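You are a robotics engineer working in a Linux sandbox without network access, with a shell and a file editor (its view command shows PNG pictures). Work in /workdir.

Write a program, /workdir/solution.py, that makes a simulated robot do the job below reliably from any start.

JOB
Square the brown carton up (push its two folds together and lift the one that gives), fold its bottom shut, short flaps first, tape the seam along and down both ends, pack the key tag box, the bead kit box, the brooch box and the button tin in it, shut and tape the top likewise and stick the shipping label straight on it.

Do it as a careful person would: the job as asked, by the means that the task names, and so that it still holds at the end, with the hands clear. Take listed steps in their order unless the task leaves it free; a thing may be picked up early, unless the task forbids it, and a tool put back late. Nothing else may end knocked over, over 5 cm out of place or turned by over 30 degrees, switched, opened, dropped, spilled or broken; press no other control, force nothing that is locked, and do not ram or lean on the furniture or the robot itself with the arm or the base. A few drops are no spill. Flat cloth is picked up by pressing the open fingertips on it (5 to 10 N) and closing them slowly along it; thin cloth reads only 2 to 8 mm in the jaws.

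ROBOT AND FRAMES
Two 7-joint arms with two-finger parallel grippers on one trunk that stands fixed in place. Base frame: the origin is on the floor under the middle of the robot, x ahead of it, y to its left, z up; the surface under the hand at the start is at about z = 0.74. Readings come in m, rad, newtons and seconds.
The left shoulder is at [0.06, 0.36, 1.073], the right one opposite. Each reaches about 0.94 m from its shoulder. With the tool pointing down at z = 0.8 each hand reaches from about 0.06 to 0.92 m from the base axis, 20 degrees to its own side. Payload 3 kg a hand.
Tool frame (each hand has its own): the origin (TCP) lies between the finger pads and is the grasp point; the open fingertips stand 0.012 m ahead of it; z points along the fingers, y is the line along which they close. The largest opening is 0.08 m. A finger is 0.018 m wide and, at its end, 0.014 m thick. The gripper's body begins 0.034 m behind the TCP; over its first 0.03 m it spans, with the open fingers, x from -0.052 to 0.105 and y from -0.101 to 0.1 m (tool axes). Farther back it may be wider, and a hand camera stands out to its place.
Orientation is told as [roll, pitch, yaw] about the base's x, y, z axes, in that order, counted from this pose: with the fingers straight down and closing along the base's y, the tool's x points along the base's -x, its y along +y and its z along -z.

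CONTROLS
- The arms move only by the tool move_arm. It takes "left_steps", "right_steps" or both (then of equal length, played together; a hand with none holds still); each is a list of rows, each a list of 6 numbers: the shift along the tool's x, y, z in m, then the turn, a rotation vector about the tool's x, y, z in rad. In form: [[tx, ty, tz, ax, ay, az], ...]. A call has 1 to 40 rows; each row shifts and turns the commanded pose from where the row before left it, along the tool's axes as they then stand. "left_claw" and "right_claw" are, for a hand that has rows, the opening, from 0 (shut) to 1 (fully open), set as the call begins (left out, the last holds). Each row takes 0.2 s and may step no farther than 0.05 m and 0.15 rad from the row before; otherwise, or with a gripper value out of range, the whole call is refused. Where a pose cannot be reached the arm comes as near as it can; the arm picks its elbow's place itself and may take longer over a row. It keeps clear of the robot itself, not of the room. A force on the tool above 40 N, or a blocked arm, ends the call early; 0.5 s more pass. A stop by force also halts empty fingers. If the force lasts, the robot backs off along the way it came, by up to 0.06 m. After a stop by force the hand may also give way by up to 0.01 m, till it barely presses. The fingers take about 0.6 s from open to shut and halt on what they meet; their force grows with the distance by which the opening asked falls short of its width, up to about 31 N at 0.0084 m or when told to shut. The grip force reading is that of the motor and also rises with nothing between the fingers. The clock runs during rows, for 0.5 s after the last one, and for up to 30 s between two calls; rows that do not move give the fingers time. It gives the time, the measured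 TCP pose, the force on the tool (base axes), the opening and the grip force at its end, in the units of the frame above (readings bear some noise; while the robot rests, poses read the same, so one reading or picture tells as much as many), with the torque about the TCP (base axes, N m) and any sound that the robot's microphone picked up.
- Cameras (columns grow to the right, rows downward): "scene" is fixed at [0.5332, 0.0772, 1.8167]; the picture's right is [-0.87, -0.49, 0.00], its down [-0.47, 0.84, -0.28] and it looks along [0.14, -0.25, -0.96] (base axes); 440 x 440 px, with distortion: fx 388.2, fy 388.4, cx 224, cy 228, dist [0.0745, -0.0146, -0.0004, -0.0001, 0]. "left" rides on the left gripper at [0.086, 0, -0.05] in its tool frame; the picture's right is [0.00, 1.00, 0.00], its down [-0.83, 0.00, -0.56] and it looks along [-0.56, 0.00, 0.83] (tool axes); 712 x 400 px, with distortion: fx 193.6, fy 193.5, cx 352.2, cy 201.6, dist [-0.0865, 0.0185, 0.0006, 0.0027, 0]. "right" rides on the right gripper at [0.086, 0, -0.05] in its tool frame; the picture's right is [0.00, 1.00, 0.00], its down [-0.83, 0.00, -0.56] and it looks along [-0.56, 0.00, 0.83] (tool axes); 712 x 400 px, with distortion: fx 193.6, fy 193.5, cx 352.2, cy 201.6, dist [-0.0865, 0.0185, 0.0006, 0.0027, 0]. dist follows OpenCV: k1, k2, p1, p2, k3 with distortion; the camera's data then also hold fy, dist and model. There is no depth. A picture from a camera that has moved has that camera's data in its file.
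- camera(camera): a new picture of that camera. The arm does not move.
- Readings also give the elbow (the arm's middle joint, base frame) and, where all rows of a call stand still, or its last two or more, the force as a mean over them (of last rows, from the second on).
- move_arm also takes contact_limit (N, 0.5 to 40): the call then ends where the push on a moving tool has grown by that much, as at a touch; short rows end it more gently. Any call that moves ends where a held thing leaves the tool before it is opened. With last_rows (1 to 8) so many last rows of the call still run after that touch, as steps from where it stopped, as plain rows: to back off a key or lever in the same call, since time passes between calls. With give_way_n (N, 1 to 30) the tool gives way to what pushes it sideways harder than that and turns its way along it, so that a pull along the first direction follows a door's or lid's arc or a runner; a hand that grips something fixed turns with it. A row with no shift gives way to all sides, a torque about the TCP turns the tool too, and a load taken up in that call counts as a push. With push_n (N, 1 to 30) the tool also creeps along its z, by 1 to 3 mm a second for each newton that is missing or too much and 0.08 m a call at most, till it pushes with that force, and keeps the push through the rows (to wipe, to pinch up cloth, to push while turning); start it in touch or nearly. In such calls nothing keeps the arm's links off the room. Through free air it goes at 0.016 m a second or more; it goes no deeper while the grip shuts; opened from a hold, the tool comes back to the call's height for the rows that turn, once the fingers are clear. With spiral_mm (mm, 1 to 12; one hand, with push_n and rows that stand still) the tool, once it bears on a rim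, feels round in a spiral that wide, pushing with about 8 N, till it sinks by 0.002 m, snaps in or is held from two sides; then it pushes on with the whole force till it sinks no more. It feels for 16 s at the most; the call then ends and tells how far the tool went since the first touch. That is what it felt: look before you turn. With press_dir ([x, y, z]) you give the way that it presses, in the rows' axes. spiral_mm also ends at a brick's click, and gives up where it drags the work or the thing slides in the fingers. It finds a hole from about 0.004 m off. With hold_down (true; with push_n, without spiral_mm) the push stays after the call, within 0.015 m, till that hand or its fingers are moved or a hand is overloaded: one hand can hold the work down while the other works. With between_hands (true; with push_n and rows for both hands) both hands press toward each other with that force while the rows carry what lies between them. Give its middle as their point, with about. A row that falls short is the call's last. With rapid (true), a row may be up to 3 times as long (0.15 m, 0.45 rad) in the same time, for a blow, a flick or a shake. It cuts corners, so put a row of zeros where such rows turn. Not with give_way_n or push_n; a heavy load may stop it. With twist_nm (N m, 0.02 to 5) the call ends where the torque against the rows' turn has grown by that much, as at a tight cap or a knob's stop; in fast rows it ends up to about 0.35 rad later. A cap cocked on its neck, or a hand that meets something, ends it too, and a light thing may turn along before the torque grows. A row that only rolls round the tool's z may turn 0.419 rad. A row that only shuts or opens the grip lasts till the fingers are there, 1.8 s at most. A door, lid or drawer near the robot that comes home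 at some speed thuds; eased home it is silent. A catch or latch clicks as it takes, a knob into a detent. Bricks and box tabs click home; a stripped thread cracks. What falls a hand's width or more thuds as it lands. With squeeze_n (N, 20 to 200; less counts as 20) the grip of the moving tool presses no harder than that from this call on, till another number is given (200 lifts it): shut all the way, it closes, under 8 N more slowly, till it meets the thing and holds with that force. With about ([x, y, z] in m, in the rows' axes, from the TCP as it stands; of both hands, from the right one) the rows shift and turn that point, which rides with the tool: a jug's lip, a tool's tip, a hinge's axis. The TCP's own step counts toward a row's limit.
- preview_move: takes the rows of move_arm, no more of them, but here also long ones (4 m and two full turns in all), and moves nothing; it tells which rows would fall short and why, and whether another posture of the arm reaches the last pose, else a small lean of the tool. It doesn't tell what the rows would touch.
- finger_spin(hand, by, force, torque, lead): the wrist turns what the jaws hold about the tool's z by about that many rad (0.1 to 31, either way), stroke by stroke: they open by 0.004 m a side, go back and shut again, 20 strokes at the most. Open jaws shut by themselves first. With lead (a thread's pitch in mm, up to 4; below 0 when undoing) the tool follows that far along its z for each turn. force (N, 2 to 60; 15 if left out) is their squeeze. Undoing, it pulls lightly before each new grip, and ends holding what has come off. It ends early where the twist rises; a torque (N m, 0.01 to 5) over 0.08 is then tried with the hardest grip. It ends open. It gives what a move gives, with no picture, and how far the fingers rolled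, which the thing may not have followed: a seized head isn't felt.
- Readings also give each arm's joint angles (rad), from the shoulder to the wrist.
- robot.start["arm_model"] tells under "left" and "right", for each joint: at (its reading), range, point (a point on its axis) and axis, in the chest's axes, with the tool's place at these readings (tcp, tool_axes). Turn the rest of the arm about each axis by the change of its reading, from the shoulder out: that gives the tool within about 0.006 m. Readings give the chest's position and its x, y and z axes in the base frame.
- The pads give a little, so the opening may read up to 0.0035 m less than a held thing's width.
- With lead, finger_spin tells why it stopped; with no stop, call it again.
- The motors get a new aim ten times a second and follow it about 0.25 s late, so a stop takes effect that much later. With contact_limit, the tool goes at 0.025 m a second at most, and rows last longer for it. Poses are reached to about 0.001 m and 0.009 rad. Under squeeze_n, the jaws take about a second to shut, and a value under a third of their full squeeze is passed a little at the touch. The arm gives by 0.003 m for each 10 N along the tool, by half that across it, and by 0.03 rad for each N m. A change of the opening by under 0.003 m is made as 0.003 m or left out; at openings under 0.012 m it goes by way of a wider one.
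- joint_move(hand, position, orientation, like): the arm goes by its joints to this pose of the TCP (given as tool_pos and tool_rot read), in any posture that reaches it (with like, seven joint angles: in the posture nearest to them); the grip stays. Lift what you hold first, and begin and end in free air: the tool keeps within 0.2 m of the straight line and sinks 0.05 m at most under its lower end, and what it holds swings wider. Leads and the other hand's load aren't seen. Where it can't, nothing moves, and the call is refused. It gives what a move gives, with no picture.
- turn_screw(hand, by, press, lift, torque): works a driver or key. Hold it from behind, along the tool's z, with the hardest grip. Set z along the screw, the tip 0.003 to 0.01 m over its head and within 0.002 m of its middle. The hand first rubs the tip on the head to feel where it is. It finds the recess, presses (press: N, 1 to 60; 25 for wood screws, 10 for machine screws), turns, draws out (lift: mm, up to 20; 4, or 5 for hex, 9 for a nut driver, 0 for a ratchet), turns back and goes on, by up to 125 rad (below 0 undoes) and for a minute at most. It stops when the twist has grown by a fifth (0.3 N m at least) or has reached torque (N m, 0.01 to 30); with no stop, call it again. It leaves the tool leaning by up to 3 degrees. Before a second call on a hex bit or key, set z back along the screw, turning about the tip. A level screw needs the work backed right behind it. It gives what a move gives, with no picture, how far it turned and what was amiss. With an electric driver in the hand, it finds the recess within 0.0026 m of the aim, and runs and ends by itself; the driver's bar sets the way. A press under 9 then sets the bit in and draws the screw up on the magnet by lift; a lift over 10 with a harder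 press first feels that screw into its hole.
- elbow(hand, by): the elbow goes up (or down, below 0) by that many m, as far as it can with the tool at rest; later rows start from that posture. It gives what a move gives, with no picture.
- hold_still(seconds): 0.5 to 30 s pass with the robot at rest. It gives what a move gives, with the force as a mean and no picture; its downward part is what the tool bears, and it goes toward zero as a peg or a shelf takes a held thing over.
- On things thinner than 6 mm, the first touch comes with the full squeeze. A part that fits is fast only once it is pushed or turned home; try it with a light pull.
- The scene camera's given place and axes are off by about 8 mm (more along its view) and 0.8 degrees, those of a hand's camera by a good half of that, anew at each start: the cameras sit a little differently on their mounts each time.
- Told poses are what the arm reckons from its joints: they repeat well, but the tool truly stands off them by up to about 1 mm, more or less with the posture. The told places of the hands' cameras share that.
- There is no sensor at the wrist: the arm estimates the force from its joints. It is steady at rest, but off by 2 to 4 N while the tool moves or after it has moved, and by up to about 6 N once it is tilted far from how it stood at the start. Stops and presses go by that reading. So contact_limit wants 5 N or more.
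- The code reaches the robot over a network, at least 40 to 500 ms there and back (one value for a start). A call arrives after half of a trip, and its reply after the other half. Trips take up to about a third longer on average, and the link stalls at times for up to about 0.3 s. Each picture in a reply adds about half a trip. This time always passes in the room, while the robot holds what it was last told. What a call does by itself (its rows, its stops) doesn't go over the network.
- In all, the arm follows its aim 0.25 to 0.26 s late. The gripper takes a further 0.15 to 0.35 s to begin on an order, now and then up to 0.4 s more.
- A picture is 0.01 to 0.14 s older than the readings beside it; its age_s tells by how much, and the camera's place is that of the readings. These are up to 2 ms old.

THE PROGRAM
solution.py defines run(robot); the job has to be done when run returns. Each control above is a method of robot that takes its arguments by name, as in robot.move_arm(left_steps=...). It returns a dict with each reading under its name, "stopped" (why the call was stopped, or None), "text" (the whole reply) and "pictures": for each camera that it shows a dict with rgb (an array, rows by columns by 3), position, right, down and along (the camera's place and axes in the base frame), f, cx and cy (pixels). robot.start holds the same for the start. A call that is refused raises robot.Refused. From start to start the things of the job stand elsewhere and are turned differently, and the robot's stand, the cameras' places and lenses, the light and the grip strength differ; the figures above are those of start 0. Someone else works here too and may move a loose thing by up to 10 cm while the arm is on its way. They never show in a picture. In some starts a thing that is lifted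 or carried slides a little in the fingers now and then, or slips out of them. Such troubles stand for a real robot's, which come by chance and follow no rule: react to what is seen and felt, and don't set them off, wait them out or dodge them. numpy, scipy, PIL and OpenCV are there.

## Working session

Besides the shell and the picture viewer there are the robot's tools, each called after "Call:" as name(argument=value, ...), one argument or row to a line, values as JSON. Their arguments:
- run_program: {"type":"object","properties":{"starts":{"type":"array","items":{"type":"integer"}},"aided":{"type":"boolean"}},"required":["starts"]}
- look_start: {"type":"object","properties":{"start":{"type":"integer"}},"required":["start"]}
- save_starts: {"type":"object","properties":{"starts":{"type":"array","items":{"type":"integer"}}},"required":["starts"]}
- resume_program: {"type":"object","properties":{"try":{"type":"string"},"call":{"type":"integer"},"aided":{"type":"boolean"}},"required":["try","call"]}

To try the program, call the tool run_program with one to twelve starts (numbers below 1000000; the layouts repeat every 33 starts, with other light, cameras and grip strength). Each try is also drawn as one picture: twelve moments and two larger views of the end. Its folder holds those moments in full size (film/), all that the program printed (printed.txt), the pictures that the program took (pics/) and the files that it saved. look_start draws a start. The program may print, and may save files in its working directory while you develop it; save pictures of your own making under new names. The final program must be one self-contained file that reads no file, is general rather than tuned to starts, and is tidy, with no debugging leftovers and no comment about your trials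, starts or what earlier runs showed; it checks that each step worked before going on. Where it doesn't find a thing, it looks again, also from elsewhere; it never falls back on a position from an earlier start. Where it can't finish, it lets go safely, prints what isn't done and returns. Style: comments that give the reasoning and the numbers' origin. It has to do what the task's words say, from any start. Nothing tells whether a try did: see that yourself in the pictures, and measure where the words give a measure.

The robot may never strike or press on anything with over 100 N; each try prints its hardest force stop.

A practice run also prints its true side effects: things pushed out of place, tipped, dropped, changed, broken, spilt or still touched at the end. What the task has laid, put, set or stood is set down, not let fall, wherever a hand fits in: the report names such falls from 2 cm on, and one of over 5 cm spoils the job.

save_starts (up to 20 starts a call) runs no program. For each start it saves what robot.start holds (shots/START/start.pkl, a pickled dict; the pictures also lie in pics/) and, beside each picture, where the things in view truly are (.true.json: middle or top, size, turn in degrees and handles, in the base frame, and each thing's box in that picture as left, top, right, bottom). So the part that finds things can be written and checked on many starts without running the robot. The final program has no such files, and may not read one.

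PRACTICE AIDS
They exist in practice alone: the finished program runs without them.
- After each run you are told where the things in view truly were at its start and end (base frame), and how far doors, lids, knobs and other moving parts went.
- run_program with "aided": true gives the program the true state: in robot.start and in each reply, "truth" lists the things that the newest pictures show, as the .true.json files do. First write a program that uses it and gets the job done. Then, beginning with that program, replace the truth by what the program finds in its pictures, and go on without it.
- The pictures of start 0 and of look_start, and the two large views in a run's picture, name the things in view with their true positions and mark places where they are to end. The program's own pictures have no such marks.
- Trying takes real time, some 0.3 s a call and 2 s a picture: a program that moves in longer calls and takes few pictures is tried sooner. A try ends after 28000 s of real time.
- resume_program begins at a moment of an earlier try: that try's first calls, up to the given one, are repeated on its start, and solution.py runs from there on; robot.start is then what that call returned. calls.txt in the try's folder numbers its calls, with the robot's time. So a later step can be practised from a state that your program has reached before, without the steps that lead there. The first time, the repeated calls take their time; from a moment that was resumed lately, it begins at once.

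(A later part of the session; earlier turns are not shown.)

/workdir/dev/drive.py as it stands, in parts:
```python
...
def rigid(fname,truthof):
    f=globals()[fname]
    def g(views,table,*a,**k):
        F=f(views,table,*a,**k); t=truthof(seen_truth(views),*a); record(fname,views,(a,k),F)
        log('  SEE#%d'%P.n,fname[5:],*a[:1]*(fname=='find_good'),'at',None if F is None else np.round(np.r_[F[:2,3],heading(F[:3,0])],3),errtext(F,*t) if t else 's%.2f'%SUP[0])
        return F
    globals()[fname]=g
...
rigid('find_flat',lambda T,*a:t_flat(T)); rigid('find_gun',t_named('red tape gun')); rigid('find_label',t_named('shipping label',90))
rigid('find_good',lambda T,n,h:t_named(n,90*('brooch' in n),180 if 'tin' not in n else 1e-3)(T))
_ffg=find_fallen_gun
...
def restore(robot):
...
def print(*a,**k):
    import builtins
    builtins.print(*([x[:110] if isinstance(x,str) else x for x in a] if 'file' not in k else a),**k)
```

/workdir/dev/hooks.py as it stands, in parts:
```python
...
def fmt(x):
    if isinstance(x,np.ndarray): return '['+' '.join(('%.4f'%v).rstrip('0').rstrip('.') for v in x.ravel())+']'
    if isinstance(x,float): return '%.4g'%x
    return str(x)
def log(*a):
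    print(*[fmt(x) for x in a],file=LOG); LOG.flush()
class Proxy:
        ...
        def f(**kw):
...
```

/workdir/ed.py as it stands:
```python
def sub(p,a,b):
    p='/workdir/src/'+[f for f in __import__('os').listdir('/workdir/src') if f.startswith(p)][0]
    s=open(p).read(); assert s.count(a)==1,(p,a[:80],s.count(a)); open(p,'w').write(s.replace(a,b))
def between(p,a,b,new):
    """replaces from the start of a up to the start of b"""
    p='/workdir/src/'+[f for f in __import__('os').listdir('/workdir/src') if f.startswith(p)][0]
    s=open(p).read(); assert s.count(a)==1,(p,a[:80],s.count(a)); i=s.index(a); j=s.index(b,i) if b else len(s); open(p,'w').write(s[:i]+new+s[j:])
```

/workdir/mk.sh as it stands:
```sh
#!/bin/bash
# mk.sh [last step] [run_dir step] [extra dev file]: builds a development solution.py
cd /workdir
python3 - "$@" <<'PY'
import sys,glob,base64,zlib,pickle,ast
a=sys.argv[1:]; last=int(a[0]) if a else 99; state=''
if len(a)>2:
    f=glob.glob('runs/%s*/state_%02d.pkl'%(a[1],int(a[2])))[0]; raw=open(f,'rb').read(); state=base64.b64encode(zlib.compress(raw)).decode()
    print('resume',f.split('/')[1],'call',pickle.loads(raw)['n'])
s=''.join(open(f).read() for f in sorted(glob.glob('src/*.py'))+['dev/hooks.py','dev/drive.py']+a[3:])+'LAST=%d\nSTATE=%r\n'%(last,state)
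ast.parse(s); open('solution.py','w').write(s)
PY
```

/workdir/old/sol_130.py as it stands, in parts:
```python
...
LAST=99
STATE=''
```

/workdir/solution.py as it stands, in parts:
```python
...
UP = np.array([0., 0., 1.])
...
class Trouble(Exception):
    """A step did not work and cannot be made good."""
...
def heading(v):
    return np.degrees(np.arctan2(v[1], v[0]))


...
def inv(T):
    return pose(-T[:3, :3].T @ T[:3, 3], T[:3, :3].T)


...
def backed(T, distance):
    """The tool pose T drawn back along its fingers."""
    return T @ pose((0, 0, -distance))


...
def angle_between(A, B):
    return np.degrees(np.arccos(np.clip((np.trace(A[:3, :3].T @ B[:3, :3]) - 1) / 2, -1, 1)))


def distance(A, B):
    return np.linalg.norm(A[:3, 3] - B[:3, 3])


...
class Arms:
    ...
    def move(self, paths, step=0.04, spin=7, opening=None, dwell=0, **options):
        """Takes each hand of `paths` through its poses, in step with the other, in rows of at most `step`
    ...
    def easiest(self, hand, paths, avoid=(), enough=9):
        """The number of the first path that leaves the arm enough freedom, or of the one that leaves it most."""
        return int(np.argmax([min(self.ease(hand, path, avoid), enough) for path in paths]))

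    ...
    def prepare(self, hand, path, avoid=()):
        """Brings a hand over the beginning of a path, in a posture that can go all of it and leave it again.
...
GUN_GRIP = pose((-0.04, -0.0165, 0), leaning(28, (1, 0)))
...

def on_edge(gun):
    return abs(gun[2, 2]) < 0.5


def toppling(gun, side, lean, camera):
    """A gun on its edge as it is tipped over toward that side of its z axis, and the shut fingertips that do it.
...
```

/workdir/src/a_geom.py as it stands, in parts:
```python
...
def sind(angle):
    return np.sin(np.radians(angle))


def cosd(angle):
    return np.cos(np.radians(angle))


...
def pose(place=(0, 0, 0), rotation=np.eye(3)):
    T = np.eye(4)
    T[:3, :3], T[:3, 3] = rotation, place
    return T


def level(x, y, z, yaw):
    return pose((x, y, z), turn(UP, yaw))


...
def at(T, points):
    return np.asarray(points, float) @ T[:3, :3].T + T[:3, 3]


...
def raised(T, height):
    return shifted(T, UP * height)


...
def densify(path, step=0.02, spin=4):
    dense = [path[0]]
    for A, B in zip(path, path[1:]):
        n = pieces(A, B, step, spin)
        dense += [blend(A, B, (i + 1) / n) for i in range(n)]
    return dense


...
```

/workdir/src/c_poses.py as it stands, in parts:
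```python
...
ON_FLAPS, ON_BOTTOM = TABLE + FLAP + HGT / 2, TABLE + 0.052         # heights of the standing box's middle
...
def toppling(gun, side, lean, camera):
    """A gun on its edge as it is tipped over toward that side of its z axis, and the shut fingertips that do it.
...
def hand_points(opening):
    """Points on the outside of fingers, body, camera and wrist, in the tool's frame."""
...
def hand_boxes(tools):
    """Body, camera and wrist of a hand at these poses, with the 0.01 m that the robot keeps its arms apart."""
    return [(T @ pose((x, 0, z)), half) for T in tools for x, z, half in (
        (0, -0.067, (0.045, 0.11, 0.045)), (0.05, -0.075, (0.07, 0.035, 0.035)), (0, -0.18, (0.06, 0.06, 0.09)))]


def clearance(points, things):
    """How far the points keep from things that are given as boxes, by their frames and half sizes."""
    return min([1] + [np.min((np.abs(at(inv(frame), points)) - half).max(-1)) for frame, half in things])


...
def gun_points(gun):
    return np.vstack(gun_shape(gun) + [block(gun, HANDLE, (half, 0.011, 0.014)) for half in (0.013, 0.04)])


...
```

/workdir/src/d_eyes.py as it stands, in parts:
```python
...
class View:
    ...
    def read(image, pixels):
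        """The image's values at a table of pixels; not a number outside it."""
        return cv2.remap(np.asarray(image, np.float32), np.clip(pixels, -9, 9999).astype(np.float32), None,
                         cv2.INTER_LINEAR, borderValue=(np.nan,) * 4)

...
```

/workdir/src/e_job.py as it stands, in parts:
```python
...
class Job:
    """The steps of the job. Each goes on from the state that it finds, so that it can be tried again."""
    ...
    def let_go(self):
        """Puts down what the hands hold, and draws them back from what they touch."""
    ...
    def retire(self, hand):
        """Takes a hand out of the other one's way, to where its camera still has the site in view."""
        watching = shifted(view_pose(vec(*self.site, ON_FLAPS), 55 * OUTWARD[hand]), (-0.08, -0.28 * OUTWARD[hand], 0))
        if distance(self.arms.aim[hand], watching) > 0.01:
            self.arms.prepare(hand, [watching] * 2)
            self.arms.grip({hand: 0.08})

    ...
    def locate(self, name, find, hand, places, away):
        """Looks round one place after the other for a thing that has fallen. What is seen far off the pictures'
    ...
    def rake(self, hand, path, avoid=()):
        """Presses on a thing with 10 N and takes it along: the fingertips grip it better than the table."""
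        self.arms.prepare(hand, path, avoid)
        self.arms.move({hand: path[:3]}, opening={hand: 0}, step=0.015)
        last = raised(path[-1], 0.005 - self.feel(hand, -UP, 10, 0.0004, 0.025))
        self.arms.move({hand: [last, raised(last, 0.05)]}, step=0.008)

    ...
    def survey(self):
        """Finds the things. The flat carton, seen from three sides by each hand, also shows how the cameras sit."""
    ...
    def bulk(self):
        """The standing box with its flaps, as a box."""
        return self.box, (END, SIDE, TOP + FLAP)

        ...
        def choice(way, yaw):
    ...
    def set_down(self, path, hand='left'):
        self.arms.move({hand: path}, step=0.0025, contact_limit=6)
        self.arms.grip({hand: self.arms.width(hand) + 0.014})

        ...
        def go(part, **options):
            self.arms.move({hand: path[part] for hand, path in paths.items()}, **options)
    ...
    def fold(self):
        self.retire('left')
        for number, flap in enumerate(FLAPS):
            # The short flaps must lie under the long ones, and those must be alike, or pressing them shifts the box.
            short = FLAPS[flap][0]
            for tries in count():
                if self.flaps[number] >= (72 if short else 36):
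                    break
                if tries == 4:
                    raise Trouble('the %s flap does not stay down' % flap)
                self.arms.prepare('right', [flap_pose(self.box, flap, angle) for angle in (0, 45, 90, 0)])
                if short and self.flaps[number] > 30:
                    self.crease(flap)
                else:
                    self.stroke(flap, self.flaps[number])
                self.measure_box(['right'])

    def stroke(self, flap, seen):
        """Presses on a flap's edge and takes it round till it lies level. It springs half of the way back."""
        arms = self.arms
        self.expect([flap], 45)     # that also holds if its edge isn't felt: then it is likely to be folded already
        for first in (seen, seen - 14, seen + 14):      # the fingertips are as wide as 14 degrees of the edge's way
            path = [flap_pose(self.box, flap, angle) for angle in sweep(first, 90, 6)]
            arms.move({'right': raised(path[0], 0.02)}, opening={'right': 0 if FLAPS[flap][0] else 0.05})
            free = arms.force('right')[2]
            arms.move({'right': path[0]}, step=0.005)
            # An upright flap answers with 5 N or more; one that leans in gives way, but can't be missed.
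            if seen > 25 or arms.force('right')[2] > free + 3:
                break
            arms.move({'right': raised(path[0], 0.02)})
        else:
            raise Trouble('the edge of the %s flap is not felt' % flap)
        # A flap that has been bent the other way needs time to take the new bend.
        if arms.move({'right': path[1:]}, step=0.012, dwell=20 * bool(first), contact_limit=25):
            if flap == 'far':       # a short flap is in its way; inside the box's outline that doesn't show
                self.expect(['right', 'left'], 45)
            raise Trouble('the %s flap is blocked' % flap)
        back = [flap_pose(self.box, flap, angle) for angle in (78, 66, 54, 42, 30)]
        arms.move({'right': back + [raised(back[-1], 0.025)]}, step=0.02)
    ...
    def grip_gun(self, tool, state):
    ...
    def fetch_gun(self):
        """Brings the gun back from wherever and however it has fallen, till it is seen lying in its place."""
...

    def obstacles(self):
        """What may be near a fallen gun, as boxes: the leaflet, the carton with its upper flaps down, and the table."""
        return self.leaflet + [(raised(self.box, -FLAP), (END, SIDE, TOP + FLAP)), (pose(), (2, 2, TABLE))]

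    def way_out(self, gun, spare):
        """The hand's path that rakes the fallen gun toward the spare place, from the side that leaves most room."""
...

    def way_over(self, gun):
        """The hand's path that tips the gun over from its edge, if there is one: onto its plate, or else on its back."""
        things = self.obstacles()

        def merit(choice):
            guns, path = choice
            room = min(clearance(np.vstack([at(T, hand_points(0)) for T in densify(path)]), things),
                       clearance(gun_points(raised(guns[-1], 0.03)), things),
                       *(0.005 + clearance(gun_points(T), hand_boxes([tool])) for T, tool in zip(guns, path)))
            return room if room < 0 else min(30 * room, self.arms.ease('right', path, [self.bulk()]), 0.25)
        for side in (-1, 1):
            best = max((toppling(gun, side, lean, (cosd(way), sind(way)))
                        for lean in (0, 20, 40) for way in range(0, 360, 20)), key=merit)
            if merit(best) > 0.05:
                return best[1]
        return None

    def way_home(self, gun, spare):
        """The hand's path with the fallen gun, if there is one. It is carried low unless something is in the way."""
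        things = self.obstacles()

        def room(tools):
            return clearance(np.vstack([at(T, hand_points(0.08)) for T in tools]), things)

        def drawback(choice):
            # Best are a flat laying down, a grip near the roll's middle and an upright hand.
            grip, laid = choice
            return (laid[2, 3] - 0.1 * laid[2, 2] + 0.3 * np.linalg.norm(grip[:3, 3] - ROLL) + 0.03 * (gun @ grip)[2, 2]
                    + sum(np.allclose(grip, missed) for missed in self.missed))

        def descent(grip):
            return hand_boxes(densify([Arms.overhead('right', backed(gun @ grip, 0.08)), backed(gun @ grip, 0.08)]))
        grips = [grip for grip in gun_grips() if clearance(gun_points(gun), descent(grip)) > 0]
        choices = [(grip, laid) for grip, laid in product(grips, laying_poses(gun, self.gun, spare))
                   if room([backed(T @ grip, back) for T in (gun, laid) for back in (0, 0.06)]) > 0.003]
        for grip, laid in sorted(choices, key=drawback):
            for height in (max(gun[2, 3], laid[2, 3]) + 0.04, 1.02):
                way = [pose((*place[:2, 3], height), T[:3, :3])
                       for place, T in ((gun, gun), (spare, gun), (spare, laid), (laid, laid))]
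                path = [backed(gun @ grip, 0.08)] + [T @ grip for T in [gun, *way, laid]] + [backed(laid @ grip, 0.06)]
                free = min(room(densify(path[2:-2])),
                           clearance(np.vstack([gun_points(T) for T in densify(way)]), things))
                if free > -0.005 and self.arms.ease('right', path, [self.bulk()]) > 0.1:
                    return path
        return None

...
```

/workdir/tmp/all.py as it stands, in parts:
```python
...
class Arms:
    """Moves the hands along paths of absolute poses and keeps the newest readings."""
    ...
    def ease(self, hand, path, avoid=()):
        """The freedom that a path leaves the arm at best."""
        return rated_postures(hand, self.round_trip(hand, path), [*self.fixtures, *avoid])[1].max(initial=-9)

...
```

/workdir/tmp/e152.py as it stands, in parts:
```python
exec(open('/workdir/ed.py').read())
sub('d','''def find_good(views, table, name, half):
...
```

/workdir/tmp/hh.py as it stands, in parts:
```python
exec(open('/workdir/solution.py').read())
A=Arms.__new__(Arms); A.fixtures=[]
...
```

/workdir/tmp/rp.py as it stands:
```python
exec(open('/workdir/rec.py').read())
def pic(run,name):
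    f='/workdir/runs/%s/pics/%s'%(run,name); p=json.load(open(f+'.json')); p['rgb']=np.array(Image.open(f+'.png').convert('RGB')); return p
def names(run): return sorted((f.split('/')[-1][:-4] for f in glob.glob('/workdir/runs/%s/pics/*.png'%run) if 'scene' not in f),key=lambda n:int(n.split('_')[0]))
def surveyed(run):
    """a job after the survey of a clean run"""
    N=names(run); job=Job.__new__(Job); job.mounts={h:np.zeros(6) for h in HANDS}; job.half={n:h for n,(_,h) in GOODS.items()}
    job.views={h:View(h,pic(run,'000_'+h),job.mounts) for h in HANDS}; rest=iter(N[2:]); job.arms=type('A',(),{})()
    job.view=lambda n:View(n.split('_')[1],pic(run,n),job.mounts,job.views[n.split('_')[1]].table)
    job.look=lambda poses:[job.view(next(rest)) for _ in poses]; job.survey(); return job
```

```bash
cd /workdir; cat dev/drops.py; cat > tmp/g152.py <<'E'
import os; os.environ['OMP_NUM_THREADS']=os.environ['OPENBLAS_NUM_THREADS']='1'
exec(open('/workdir/tmp/rp.py').read())
import time
job=Job.__new__(Job); job.arms=A=Arms.__new__(Arms); A.fixtures=[]; job.missed=[]; job.leaflet=[]
def G(x,y,z,*e): return pose((x,y,z),Rotation.from_euler('ZYX',e,degrees=True).as_matrix())
def show(F): return '%s %s'%(np.round(F[:3,3],3),np.round(Rotation.from_matrix(F[:3,:3]).as_euler('ZYX',degrees=True)))
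for box,g in (((0.63,-0.15),G(0.925,-0.427,0.789,154,-20,-93)),((0.55,-0.13),G(0.857,-0.324,0.789,167,-20,-93)),((0.63,-0.15),G(0.8,-0.527,0.789,-137,-21,-90)),((0.63,-0.15),G(0.793,-0.504,0.789,-118,-21,-90)),((0.63,-0.15),G(0.953,-0.3,0.789,171,-21,-90)),((0.63,-0.15),G(0.75,-0.4,0.789,150,-21,-90)),((0.63,-0.15),G(0.75,-0.4,0.789,-30,-21,-90)),((0.63,-0.15),G(0.85,-0.45,0.789,60,-21,-90))):
    job.box=level(*box,ON_FLAPS,-53); t=time.time(); p=job.way_over(g)
    print(show(g),'%.0fs'%(time.time()-t),None if p is None else ('z',np.round(p[0][:3,2],2),'x',np.round(p[0][:3,0],2),'plate' if (p[-2]-p[2])[:3,3]@g[:3,2]<0 else 'back','%.2f'%A.ease('right',p,[job.bulk()])),flush=True)
E
python3 tmp/g152.py
```

```text
def recover(job):
    for _ in range(5):
        try:
            job.let_go(); job.fetch_gun(); log('RECOVERED'); return True
        except Trouble as e:
            log('FAILED fetch',repr(e)[:120],' < '.join('%s:%d'%(f.name,f.lineno) for f in traceback.extract_tb(e.__traceback__)[::-1][:5]))
    log('GAVE UP'); return False
def run(robot):
    job,S=restore(robot); arms=job.arms
    if CALL: P.n=CALL+2
    arms.now=P.hold_still(seconds=0.5); arms.aim={h:arms.measured(h) for h in HANDS}
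    if BOX:
        job.box=level(*BOX[:2],ON_FLAPS,BOX[2]); job.flaps=vec(88,88,52,52); job.gun_state='astray'
        if not recover(job): return
    for stage,share in DROPS:
        log('DROP',stage,share,'call',P.n)
        try:
            job.measure_box(); job.spin(TAPE_YAW-heading(job.box[:3,0]))
            arms.prepare('right', [raised(job.gun, 0.17) @ GUN_GRIP, job.gun @ GUN_GRIP])
            arms.prepare('left', [hold_pose(job.box, 0.08), hold_pose(job.box, 0)])
            arms.move({'left': hold_pose(job.box, 0.07)}, opening={'left': 0.08})
            arms.move({'left': hold_pose(job.box, -0.007)}, step=0.008)
            job.take_gun()
            way=[g@GUN_GRIP for g in tape_way(job.box)]
            if stage<0:
                mid=job.ways_to_tape(job.gun)[2][1]; arms.move({'right':blend(arms.aim['right'],mid,share)},step=0.03,spin=6)
            else:
                way=[raised(T,0.006)for T in way]; way=[arms.aim['right']]+way
                arms.move({'right':way[1:stage+1]+[blend(way[stage],way[stage+1],share)]},step=0.02,spin=5)
            arms.grip({'right':0.08})
        except Trouble as e: log('FAILED drop',repr(e)[:100])
        if not recover(job): return
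    log('DONE')
[ 0.925 -0.427  0.789] [154. -20. -93.] 2s None
[ 0.857 -0.324  0.789] [167. -20. -93.] 1s ('z', array([ 0., -0., -1.]), 'x', array([ 0.5 , -0.87,  0.  ]), 'plate', '0.25')
[ 0.8   -0.527  0.789] [-137.  -21.  -90.] 1s ('z', array([ 0.,  0., -1.]), 'x', array([1., 0., 0.]), 'plate', '0.09')
[ 0.793 -0.504  0.789] [-118.  -21.  -90.] 2s ('z', array([ 0.,  0., -1.]), 'x', array([0.5 , 0.87, 0.  ]), 'back', '0.40')
[ 0.953 -0.3    0.789] [171. -21. -90.] 2s None
[ 0.75  -0.4    0.789] [150. -21. -90.] 1s ('z', array([-0.26,  0.22, -0.94]), 'x', array([-0.72,  0.6 ,  0.34]), 'back', '0.32')
[ 0.75  -0.4    0.789] [-30. -21. -90.] 1s ('z', array([-0.,  0., -1.]), 'x', array([-0.5 ,  0.87,  0.  ]), 'plate', '0.21')
[ 0.85  -0.45   0.789] [ 60. -21. -90.] 1s ('z', array([ 0.64,  0.  , -0.77]), 'x', array([0.77, 0.  , 0.64]), 'plate', '0.41')
```

```bash
cd /workdir; cat > tmp/g153.py <<'E'
import os; os.environ['OMP_NUM_THREADS']=os.environ['OPENBLAS_NUM_THREADS']='1'
exec(open('/workdir/tmp/rp.py').read())
import time
job=Job.__new__(Job); job.arms=A=Arms.__new__(Arms); A.fixtures=[]; job.missed=[]; job.leaflet=[]
def G(x,y,z,*e): return pose((x,y,z),Rotation.from_euler('ZYX',e,degrees=True).as_matrix())
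def show(F): return '%s %s'%(np.round(F[:3,3],3),np.round(Rotation.from_matrix(F[:3,:3]).as_euler('ZYX',degrees=True)))
for box,g in (((0.63,-0.15),G(0.925,-0.427,0.789,154,-20,-93)),((0.63,-0.15),G(0.8,-0.527,0.789,-137,-21,-90)),((0.63,-0.15),G(0.793,-0.504,0.789,-118,-21,-90)),((0.63,-0.15),G(0.953,-0.3,0.789,171,-21,-90)),((0.63,-0.15),G(0.75,-0.4,0.789,150,-21,-90))):
    job.box=level(*box,ON_FLAPS,-53); things=job.obstacles(); print(show(g))
    for side in (-1,1):
        out=[]
        for lean in (0,15,30,45,60):
            for way in range(0,360,15):
                guns,path=toppling(g,side,lean,(cosd(way),sind(way)))
                r=[clearance(np.vstack([at(T, hand_points(0)) for T in densify(path)]), things),clearance(gun_points(raised(guns[-1], 0.03)), things),min(clearance(gun_points(T), hand_boxes([tool])) for T, tool in zip(guns, path))]
                if r[0]>0 and r[2]>-0.012: out.append((round(A.ease('right',path,[job.bulk()]),2),lean,way,np.round(r,3).tolist()))
        print('  ',side,sorted(out,reverse=True)[:5],flush=True)
E
python3 tmp/g153.py
```

```text
[ 0.925 -0.427  0.789] [154. -20. -93.]
   -1 [(np.float64(0.54), 60, 45, [0.073, 0.024, -0.01]), (np.float64(0.29), 60, 60, [0.073, 0.024, 0.006]), (np.float64(0.24), 45, 60, [0.083, 0.024, -0.004]), (np.float64(-0.77), 15, 315, [0.087, 0.024, 0.003]), (np.float64(-0.91), 15, 330, [0.087, 0.024, 0.004])]
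   1 [(np.float64(-0.33), 15, 330, [0.087, 0.023, -0.001]), (np.float64(-1.0), 15, 0, [0.087, 0.023, 0.003]), (np.float64(-4.14), 15, 15, [0.087, 0.023, -0.004]), (np.float64(-5.17), 15, 345, [0.087, 0.023, 0.005]), (np.float64(-9.0), 60, 255, [0.073, 0.023, 0.001])]
[ 0.8   -0.527  0.789] [-137.  -21.  -90.]
   -1 [(np.float64(0.54), 15, 0, [0.087, 0.026, -0.008]), (np.float64(0.38), 15, 45, [0.087, 0.026, -0.001]), (np.float64(0.31), 15, 15, [0.087, 0.026, -0.001]), (np.float64(0.29), 15, 30, [0.087, 0.026, 0.002]), (np.float64(0.16), 15, 255, [0.087, 0.026, -0.011])]
   1 [(np.float64(0.73), 45, 315, [0.066, 0.028, -0.002]), (np.float64(0.68), 30, 315, [0.085, 0.028, -0.012]), (np.float64(0.54), 15, 300, [0.087, 0.028, -0.008]), (np.float64(0.53), 45, 300, [0.06, 0.028, 0.012]), (np.float64(0.53), 30, 300, [0.085, 0.028, 0.002])]
[ 0.793 -0.504  0.789] [-118.  -21.  -90.]
   -1 [(np.float64(0.37), 15, 15, [0.087, 0.026, -0.011]), (np.float64(0.25), 15, 45, [0.087, 0.026, 0.002]), (np.float64(0.21), 30, 270, [0.085, 0.026, -0.006]), (np.float64(0.21), 15, 30, [0.087, 0.026, -0.003]), (np.float64(0.17), 15, 270, [0.087, 0.026, -0.008])]
   1 [(np.float64(0.76), 45, 330, [0.081, 0.028, 0.002]), (np.float64(0.74), 30, 330, [0.085, 0.028, -0.008]), (np.float64(0.73), 45, 315, [0.061, 0.028, 0.015]), (np.float64(0.66), 30, 315, [0.085, 0.028, 0.006]), (np.float64(0.58), 15, 315, [0.087, 0.028, -0.004])]
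[ 0.953 -0.3    0.789] [171. -21. -90.]
   -1 [(np.float64(0.3), 60, 60, [0.062, 0.026, -0.01]), (np.float64(-6.7), 15, 0, [0.067, 0.026, -0.012]), (np.float64(-8.79), 15, 345, [0.076, 0.026, 0.002]), (np.float64(-9.0), 60, 165, [0.073, 0.026, -0.005]), (np.float64(-9.0), 60, 150, [0.073, 0.026, -0.003])]
   1 [(np.float64(-5.33), 15, 345, [0.067, 0.028, -0.007]), (np.float64(-8.74), 15, 15, [0.053, 0.028, 0.0]), (np.float64(-9.0), 60, 270, [0.04, 0.028, 0.001]), (np.float64(-9.0), 60, 255, [0.054, 0.028, 0.017]), (np.float64(-9.0), 60, 240, [0.063, 0.028, 0.007])]
[ 0.75  -0.4    0.789] [150. -21. -90.]
   -1 [(np.float64(0.79), 60, 90, [0.066, -0.023, 0.008]), (np.float64(0.74), 60, 75, [0.043, -0.023, 0.018]), (np.float64(0.67), 45, 105, [0.076, -0.023, 0.016]), (np.float64(0.63), 45, 90, [0.055, -0.023, 0.021]), (np.float64(0.6), 60, 60, [0.025, -0.023, 0.012])]
   1 [(np.float64(0.46), 30, 135, [0.045, 0.028, -0.001]), (np.float64(0.43), 30, 120, [0.045, 0.028, -0.007]), (np.float64(0.27), 30, 150, [0.042, 0.028, 0.009]), (np.float64(0.24), 15, 150, [0.018, 0.028, 0.005]), (np.float64(0.24), 15, 135, [0.018, 0.028, 0.004])]
```

```bash
cd /workdir; cat > tmp/e153.py <<'E'
exec(open('/workdir/ed.py').read())
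between('e','    def way_over(self, gun):','    def way_home(self, gun, spare):','''    def way_over(self, gun, side):
        """The hand's path that tips the gun over to that side of its z axis, if it stands on its edge and has room."""
        def merit(choice):
            guns, path = choice
            room = min(clearance(np.vstack([at(T, hand_points(0)) for T in densify(path)]), self.obstacles()),
                       clearance(gun_points(raised(guns[-1], 0.03)), self.obstacles()),
                       *(0.012 + clearance(gun_points(T), hand_boxes([tool])) for T, tool in zip(guns, path)))
            return room if room < 0 else min(20 * room, self.arms.ease('right', path, [self.bulk()]), 0.3)
        if abs(gun[2, 2]) > 0.5:
            return None
        best = max((toppling(gun, side, lean, (cosd(way), sind(way)))
                    for lean in range(0, 61, 15) for way in range(0, 360, 15)), key=merit)
        return best[1] if merit(best) > 0.03 else None

''')
sub('c','''def on_edge(gun):
    return abs(gun[2, 2]) < 0.5


''','')
between('e','        self.retire(\'left\')\n        for _ in range(8):','    def obstacles(self):','''        self.retire('left')
        push = None
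        for _ in range(8):
            gun = self.locate('tape gun', find_fallen_gun, 'right', [near, self.gun[:2, 3], self.site], 0.46)
            if distance(gun, self.gun) < 0.015 and angle_between(gun, self.gun) < 10:
                self.gun_state = 'at home'
                return
            # Lying on its plate it is easiest to rake and to grip, so it is tipped there unless that has just failed.
            push = None if push else self.way_over(gun, -1)
            path = None if push else self.way_home(gun, spare)
            if path:
                near = self.carry_gun(gun, path)[:2, 3]
                continue
            push = push or self.way_over(gun, 1)
            if push:
                arms.prepare('right', push, [self.bulk()])
                arms.move({'right': push[0]}, opening={'right': 0})
                arms.move({'right': push[1:]}, step=0.008)
            else:
                self.rake('right', self.way_out(gun, spare), [self.bulk()])
            near = arms.aim['right'][:2, 3]
        raise Trouble('the tape gun does not come back to its place')

    def carry_gun(self, gun, path):
        """Takes the fallen gun along a path from way_home, and gives where it was let go."""
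        arms, grip = self.arms, inv(gun) @ path[1]
        self.missed.append(grip)
        arms.prepare('right', path, [self.bulk()])
        arms.move({'right': path[0]})
        self.grip_gun(path[1], 'astray')
        self.missed = []
        arms.move({'right': path[2:-2] + [raised(path[-2], 0.02)]}, step=0.025, spin=6)
        self.set_down([raised(path[-2], -0.015)], 'right')
        arms.move({'right': path[-1]}, opening={'right': 0.08}, step=0.01)
        return path[-2] @ inv(grip)

''')
E
python3 tmp/e153.py; sed -n '/def fetch_gun/,/def way_home/p' src/e_job.py
cat > dev/edge.py <<'E'
_way_over=Job.way_over
def way_over(self,gun,side):
    p=_way_over(self,gun,side)
    if abs(gun[2,2])<0.5: log('  OVER',side,None if p is None else 'z %s'%fmt(np.round(p[0][:3,2],2)))
    return p
Job.way_over=way_over
def recover(job):
    for _ in range(3):
        try:
            job.let_go(); job.fetch_gun(); log('RECOVERED'); return True
        except Trouble as e:
            log('FAILED fetch',repr(e)[:120],' < '.join('%s:%d'%(f.name,f.lineno) for f in traceback.extract_tb(e.__traceback__)[::-1][:5]))
    log('GAVE UP'); return False
def run(robot):
    job,S=restore(robot); arms=job.arms; job.survey()
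    job.box=level(job.front+0.11,-0.13,ON_FLAPS,-53); job.retire('left')
    rng=np.random.default_rng(int(1e5*abs(job.gun[0,3])))
    for roll in (-88,-128)[::rng.choice([1,-1])]:
        tool=job.gun@GUN_GRIP
        for _ in range(60):
            G=pose((rng.uniform(0.72,0.92),rng.uniform(-0.5,-0.33),0.84),Rotation.from_euler('ZYX',(rng.uniform(110,170),32,roll),degrees=True).as_matrix())
            paths=[[raised(tool,0.17),tool,raised(tool,0.25),level(0.7,-0.45,1.08,heading(job.gun[:3,0])+by)@GUN_GRIP,raised(G,0.17)@GUN_GRIP,G@GUN_GRIP,backed(G@GUN_GRIP,0.08)] for by in (-35,0,30,60)]
            path=paths[arms.easiest('right',paths)]
            if arms.ease('right',path)>0.1 and clearance(gun_points(G),[(job.flat,(0.187,0.126,0.2))]+job.leaflet)>0.03: break
        log('DROP',np.round(G[:3,3],3),heading(G[:3,0]),roll)
        try:
            arms.prepare('right',path); arms.move({'right':path[0]}); job.grip_gun(tool,'astray')
            arms.move({'right':path[2:6]},step=0.03,spin=6); arms.grip({'right':0.08}); arms.move({'right':path[6]},step=0.015)
        except Trouble as e: log('FAILED drop',repr(e)[:100])
        if not recover(job): return
    log('DONE')
E
./mk.sh 99 > /dev/null; python3 - <<'E'
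import glob,ast
s=''.join(open(f).read() for f in sorted(glob.glob('/workdir/src/*.py'))+['/workdir/dev/hooks.py','/workdir/dev/drive.py','/workdir/dev/edge.py'])+"LAST=99\nSTATE=''\n"
s=s.replace("rigid('find_good',lambda T,n,h:","rigid('find_good',lambda T,n,h,*a:")
ast.parse(s); open('/workdir/solution.py','w').write(s)
E
sed -i "s/rigid('find_good',lambda T,n,h:/rigid('find_good',lambda T,n,h,*a:/" dev/drive.py
```

```text
    def fetch_gun(self):
        """Brings the gun back from wherever and however it has fallen, till it is seen lying in its place."""
        arms, near = self.arms, at(self.box, (0.3, 0, 0))[:2]
        # Here it swings round clear of everything, and about this heading the arm can tip it up on its edge.
        spare = level(self.front + 0.2, min(-0.48, self.box[1, 3] - 0.36), TABLE + GUN_MIDDLE, -90)
        self.retire('left')
        push = None
        for _ in range(8):
            gun = self.locate('tape gun', find_fallen_gun, 'right', [near, self.gun[:2, 3], self.site], 0.46)
            if distance(gun, self.gun) < 0.015 and angle_between(gun, self.gun) < 10:
                self.gun_state = 'at home'
                return
            # Lying on its plate it is easiest to rake and to grip, so it is tipped there unless that has just failed.
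            push = None if push else self.way_over(gun, -1)
            path = None if push else self.way_home(gun, spare)
            if path:
                near = self.carry_gun(gun, path)[:2, 3]
                continue
            push = push or self.way_over(gun, 1)
            if push:
                arms.prepare('right', push, [self.bulk()])
                arms.move({'right': push[0]}, opening={'right': 0})
                arms.move({'right': push[1:]}, step=0.008)
            else:
                self.rake('right', self.way_out(gun, spare), [self.bulk()])
            near = arms.aim['right'][:2, 3]
        raise Trouble('the tape gun does not come back to its place')

    def carry_gun(self, gun, path):
        """Takes the fallen gun along a path from way_home, and gives where it was let go."""
        arms, grip = self.arms, inv(gun) @ path[1]
        self.missed.append(grip)
        arms.prepare('right', path, [self.bulk()])
        arms.move({'right': path[0]})
        self.grip_gun(path[1], 'astray')
        self.missed = []
        arms.move({'right': path[2:-2] + [raised(path[-2], 0.02)]}, step=0.025, spin=6)
        self.set_down([raised(path[-2], -0.015)], 'right')
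        arms.move({'right': path[-1]}, opening={'right': 0.08}, step=0.01)
        return path[-2] @ inv(grip)

    def obstacles(self):
        """What may be near a fallen gun, as boxes: the leaflet, the carton with its upper flaps down, and the table."""
        return self.leaflet + [(raised(self.box, -FLAP), (END, SIDE, TOP + FLAP)), (pose(), (2, 2, TABLE))]

    def way_out(self, gun, spare):
        """The hand's path that rakes the fallen gun toward the spare place, from the side that leaves most room."""
        top = vec(*at(gun, ROLL)[:2], gun_shape(gun)[1][:, 2].max())
        way = (spare - gun)[:3, 3] * (1, 1, 0) - (0.06, 0, 0)       # there the arm reaches every side of it
        way *= min(1, 0.1 / np.linalg.norm(way))

        def merit(path):
            room = clearance(np.vstack([at(T, hand_points(0)) for T in densify(path)]), self.obstacles())
            return min(15 * room, self.arms.ease('right', path, [self.bulk()]), 0.25)
        outward = heading(top - SHOULDER['right'])
        return max((raking_path(top, lean, (cosd(outward + by), sind(outward + by)), way)
                    for lean in (40, 20) for by in (0, 25, -25, 50, -50, 75, 100)), key=merit)

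    def way_over(self, gun, side):
        """The hand's path that tips the gun over to that side of its z axis, if it stands on its edge and has room."""
        def merit(choice):
            guns, path = choice
            room = min(clearance(np.vstack([at(T, hand_points(0)) for T in densify(path)]), self.obstacles()),
                       clearance(gun_points(raised(guns[-1], 0.03)), self.obstacles()),
                       *(0.012 + clearance(gun_points(T), hand_boxes([tool])) for T, tool in zip(guns, path)))
            return room if room < 0 else min(20 * room, self.arms.ease('right', path, [self.bulk()]), 0.3)
        if abs(gun[2, 2]) > 0.5:
            return None
        best = max((toppling(gun, side, lean, (cosd(way), sind(way)))
                    for lean in range(0, 61, 15) for way in range(0, 360, 15)), key=merit)
        return best[1] if merit(best) > 0.03 else None

    def way_home(self, gun, spare):
```

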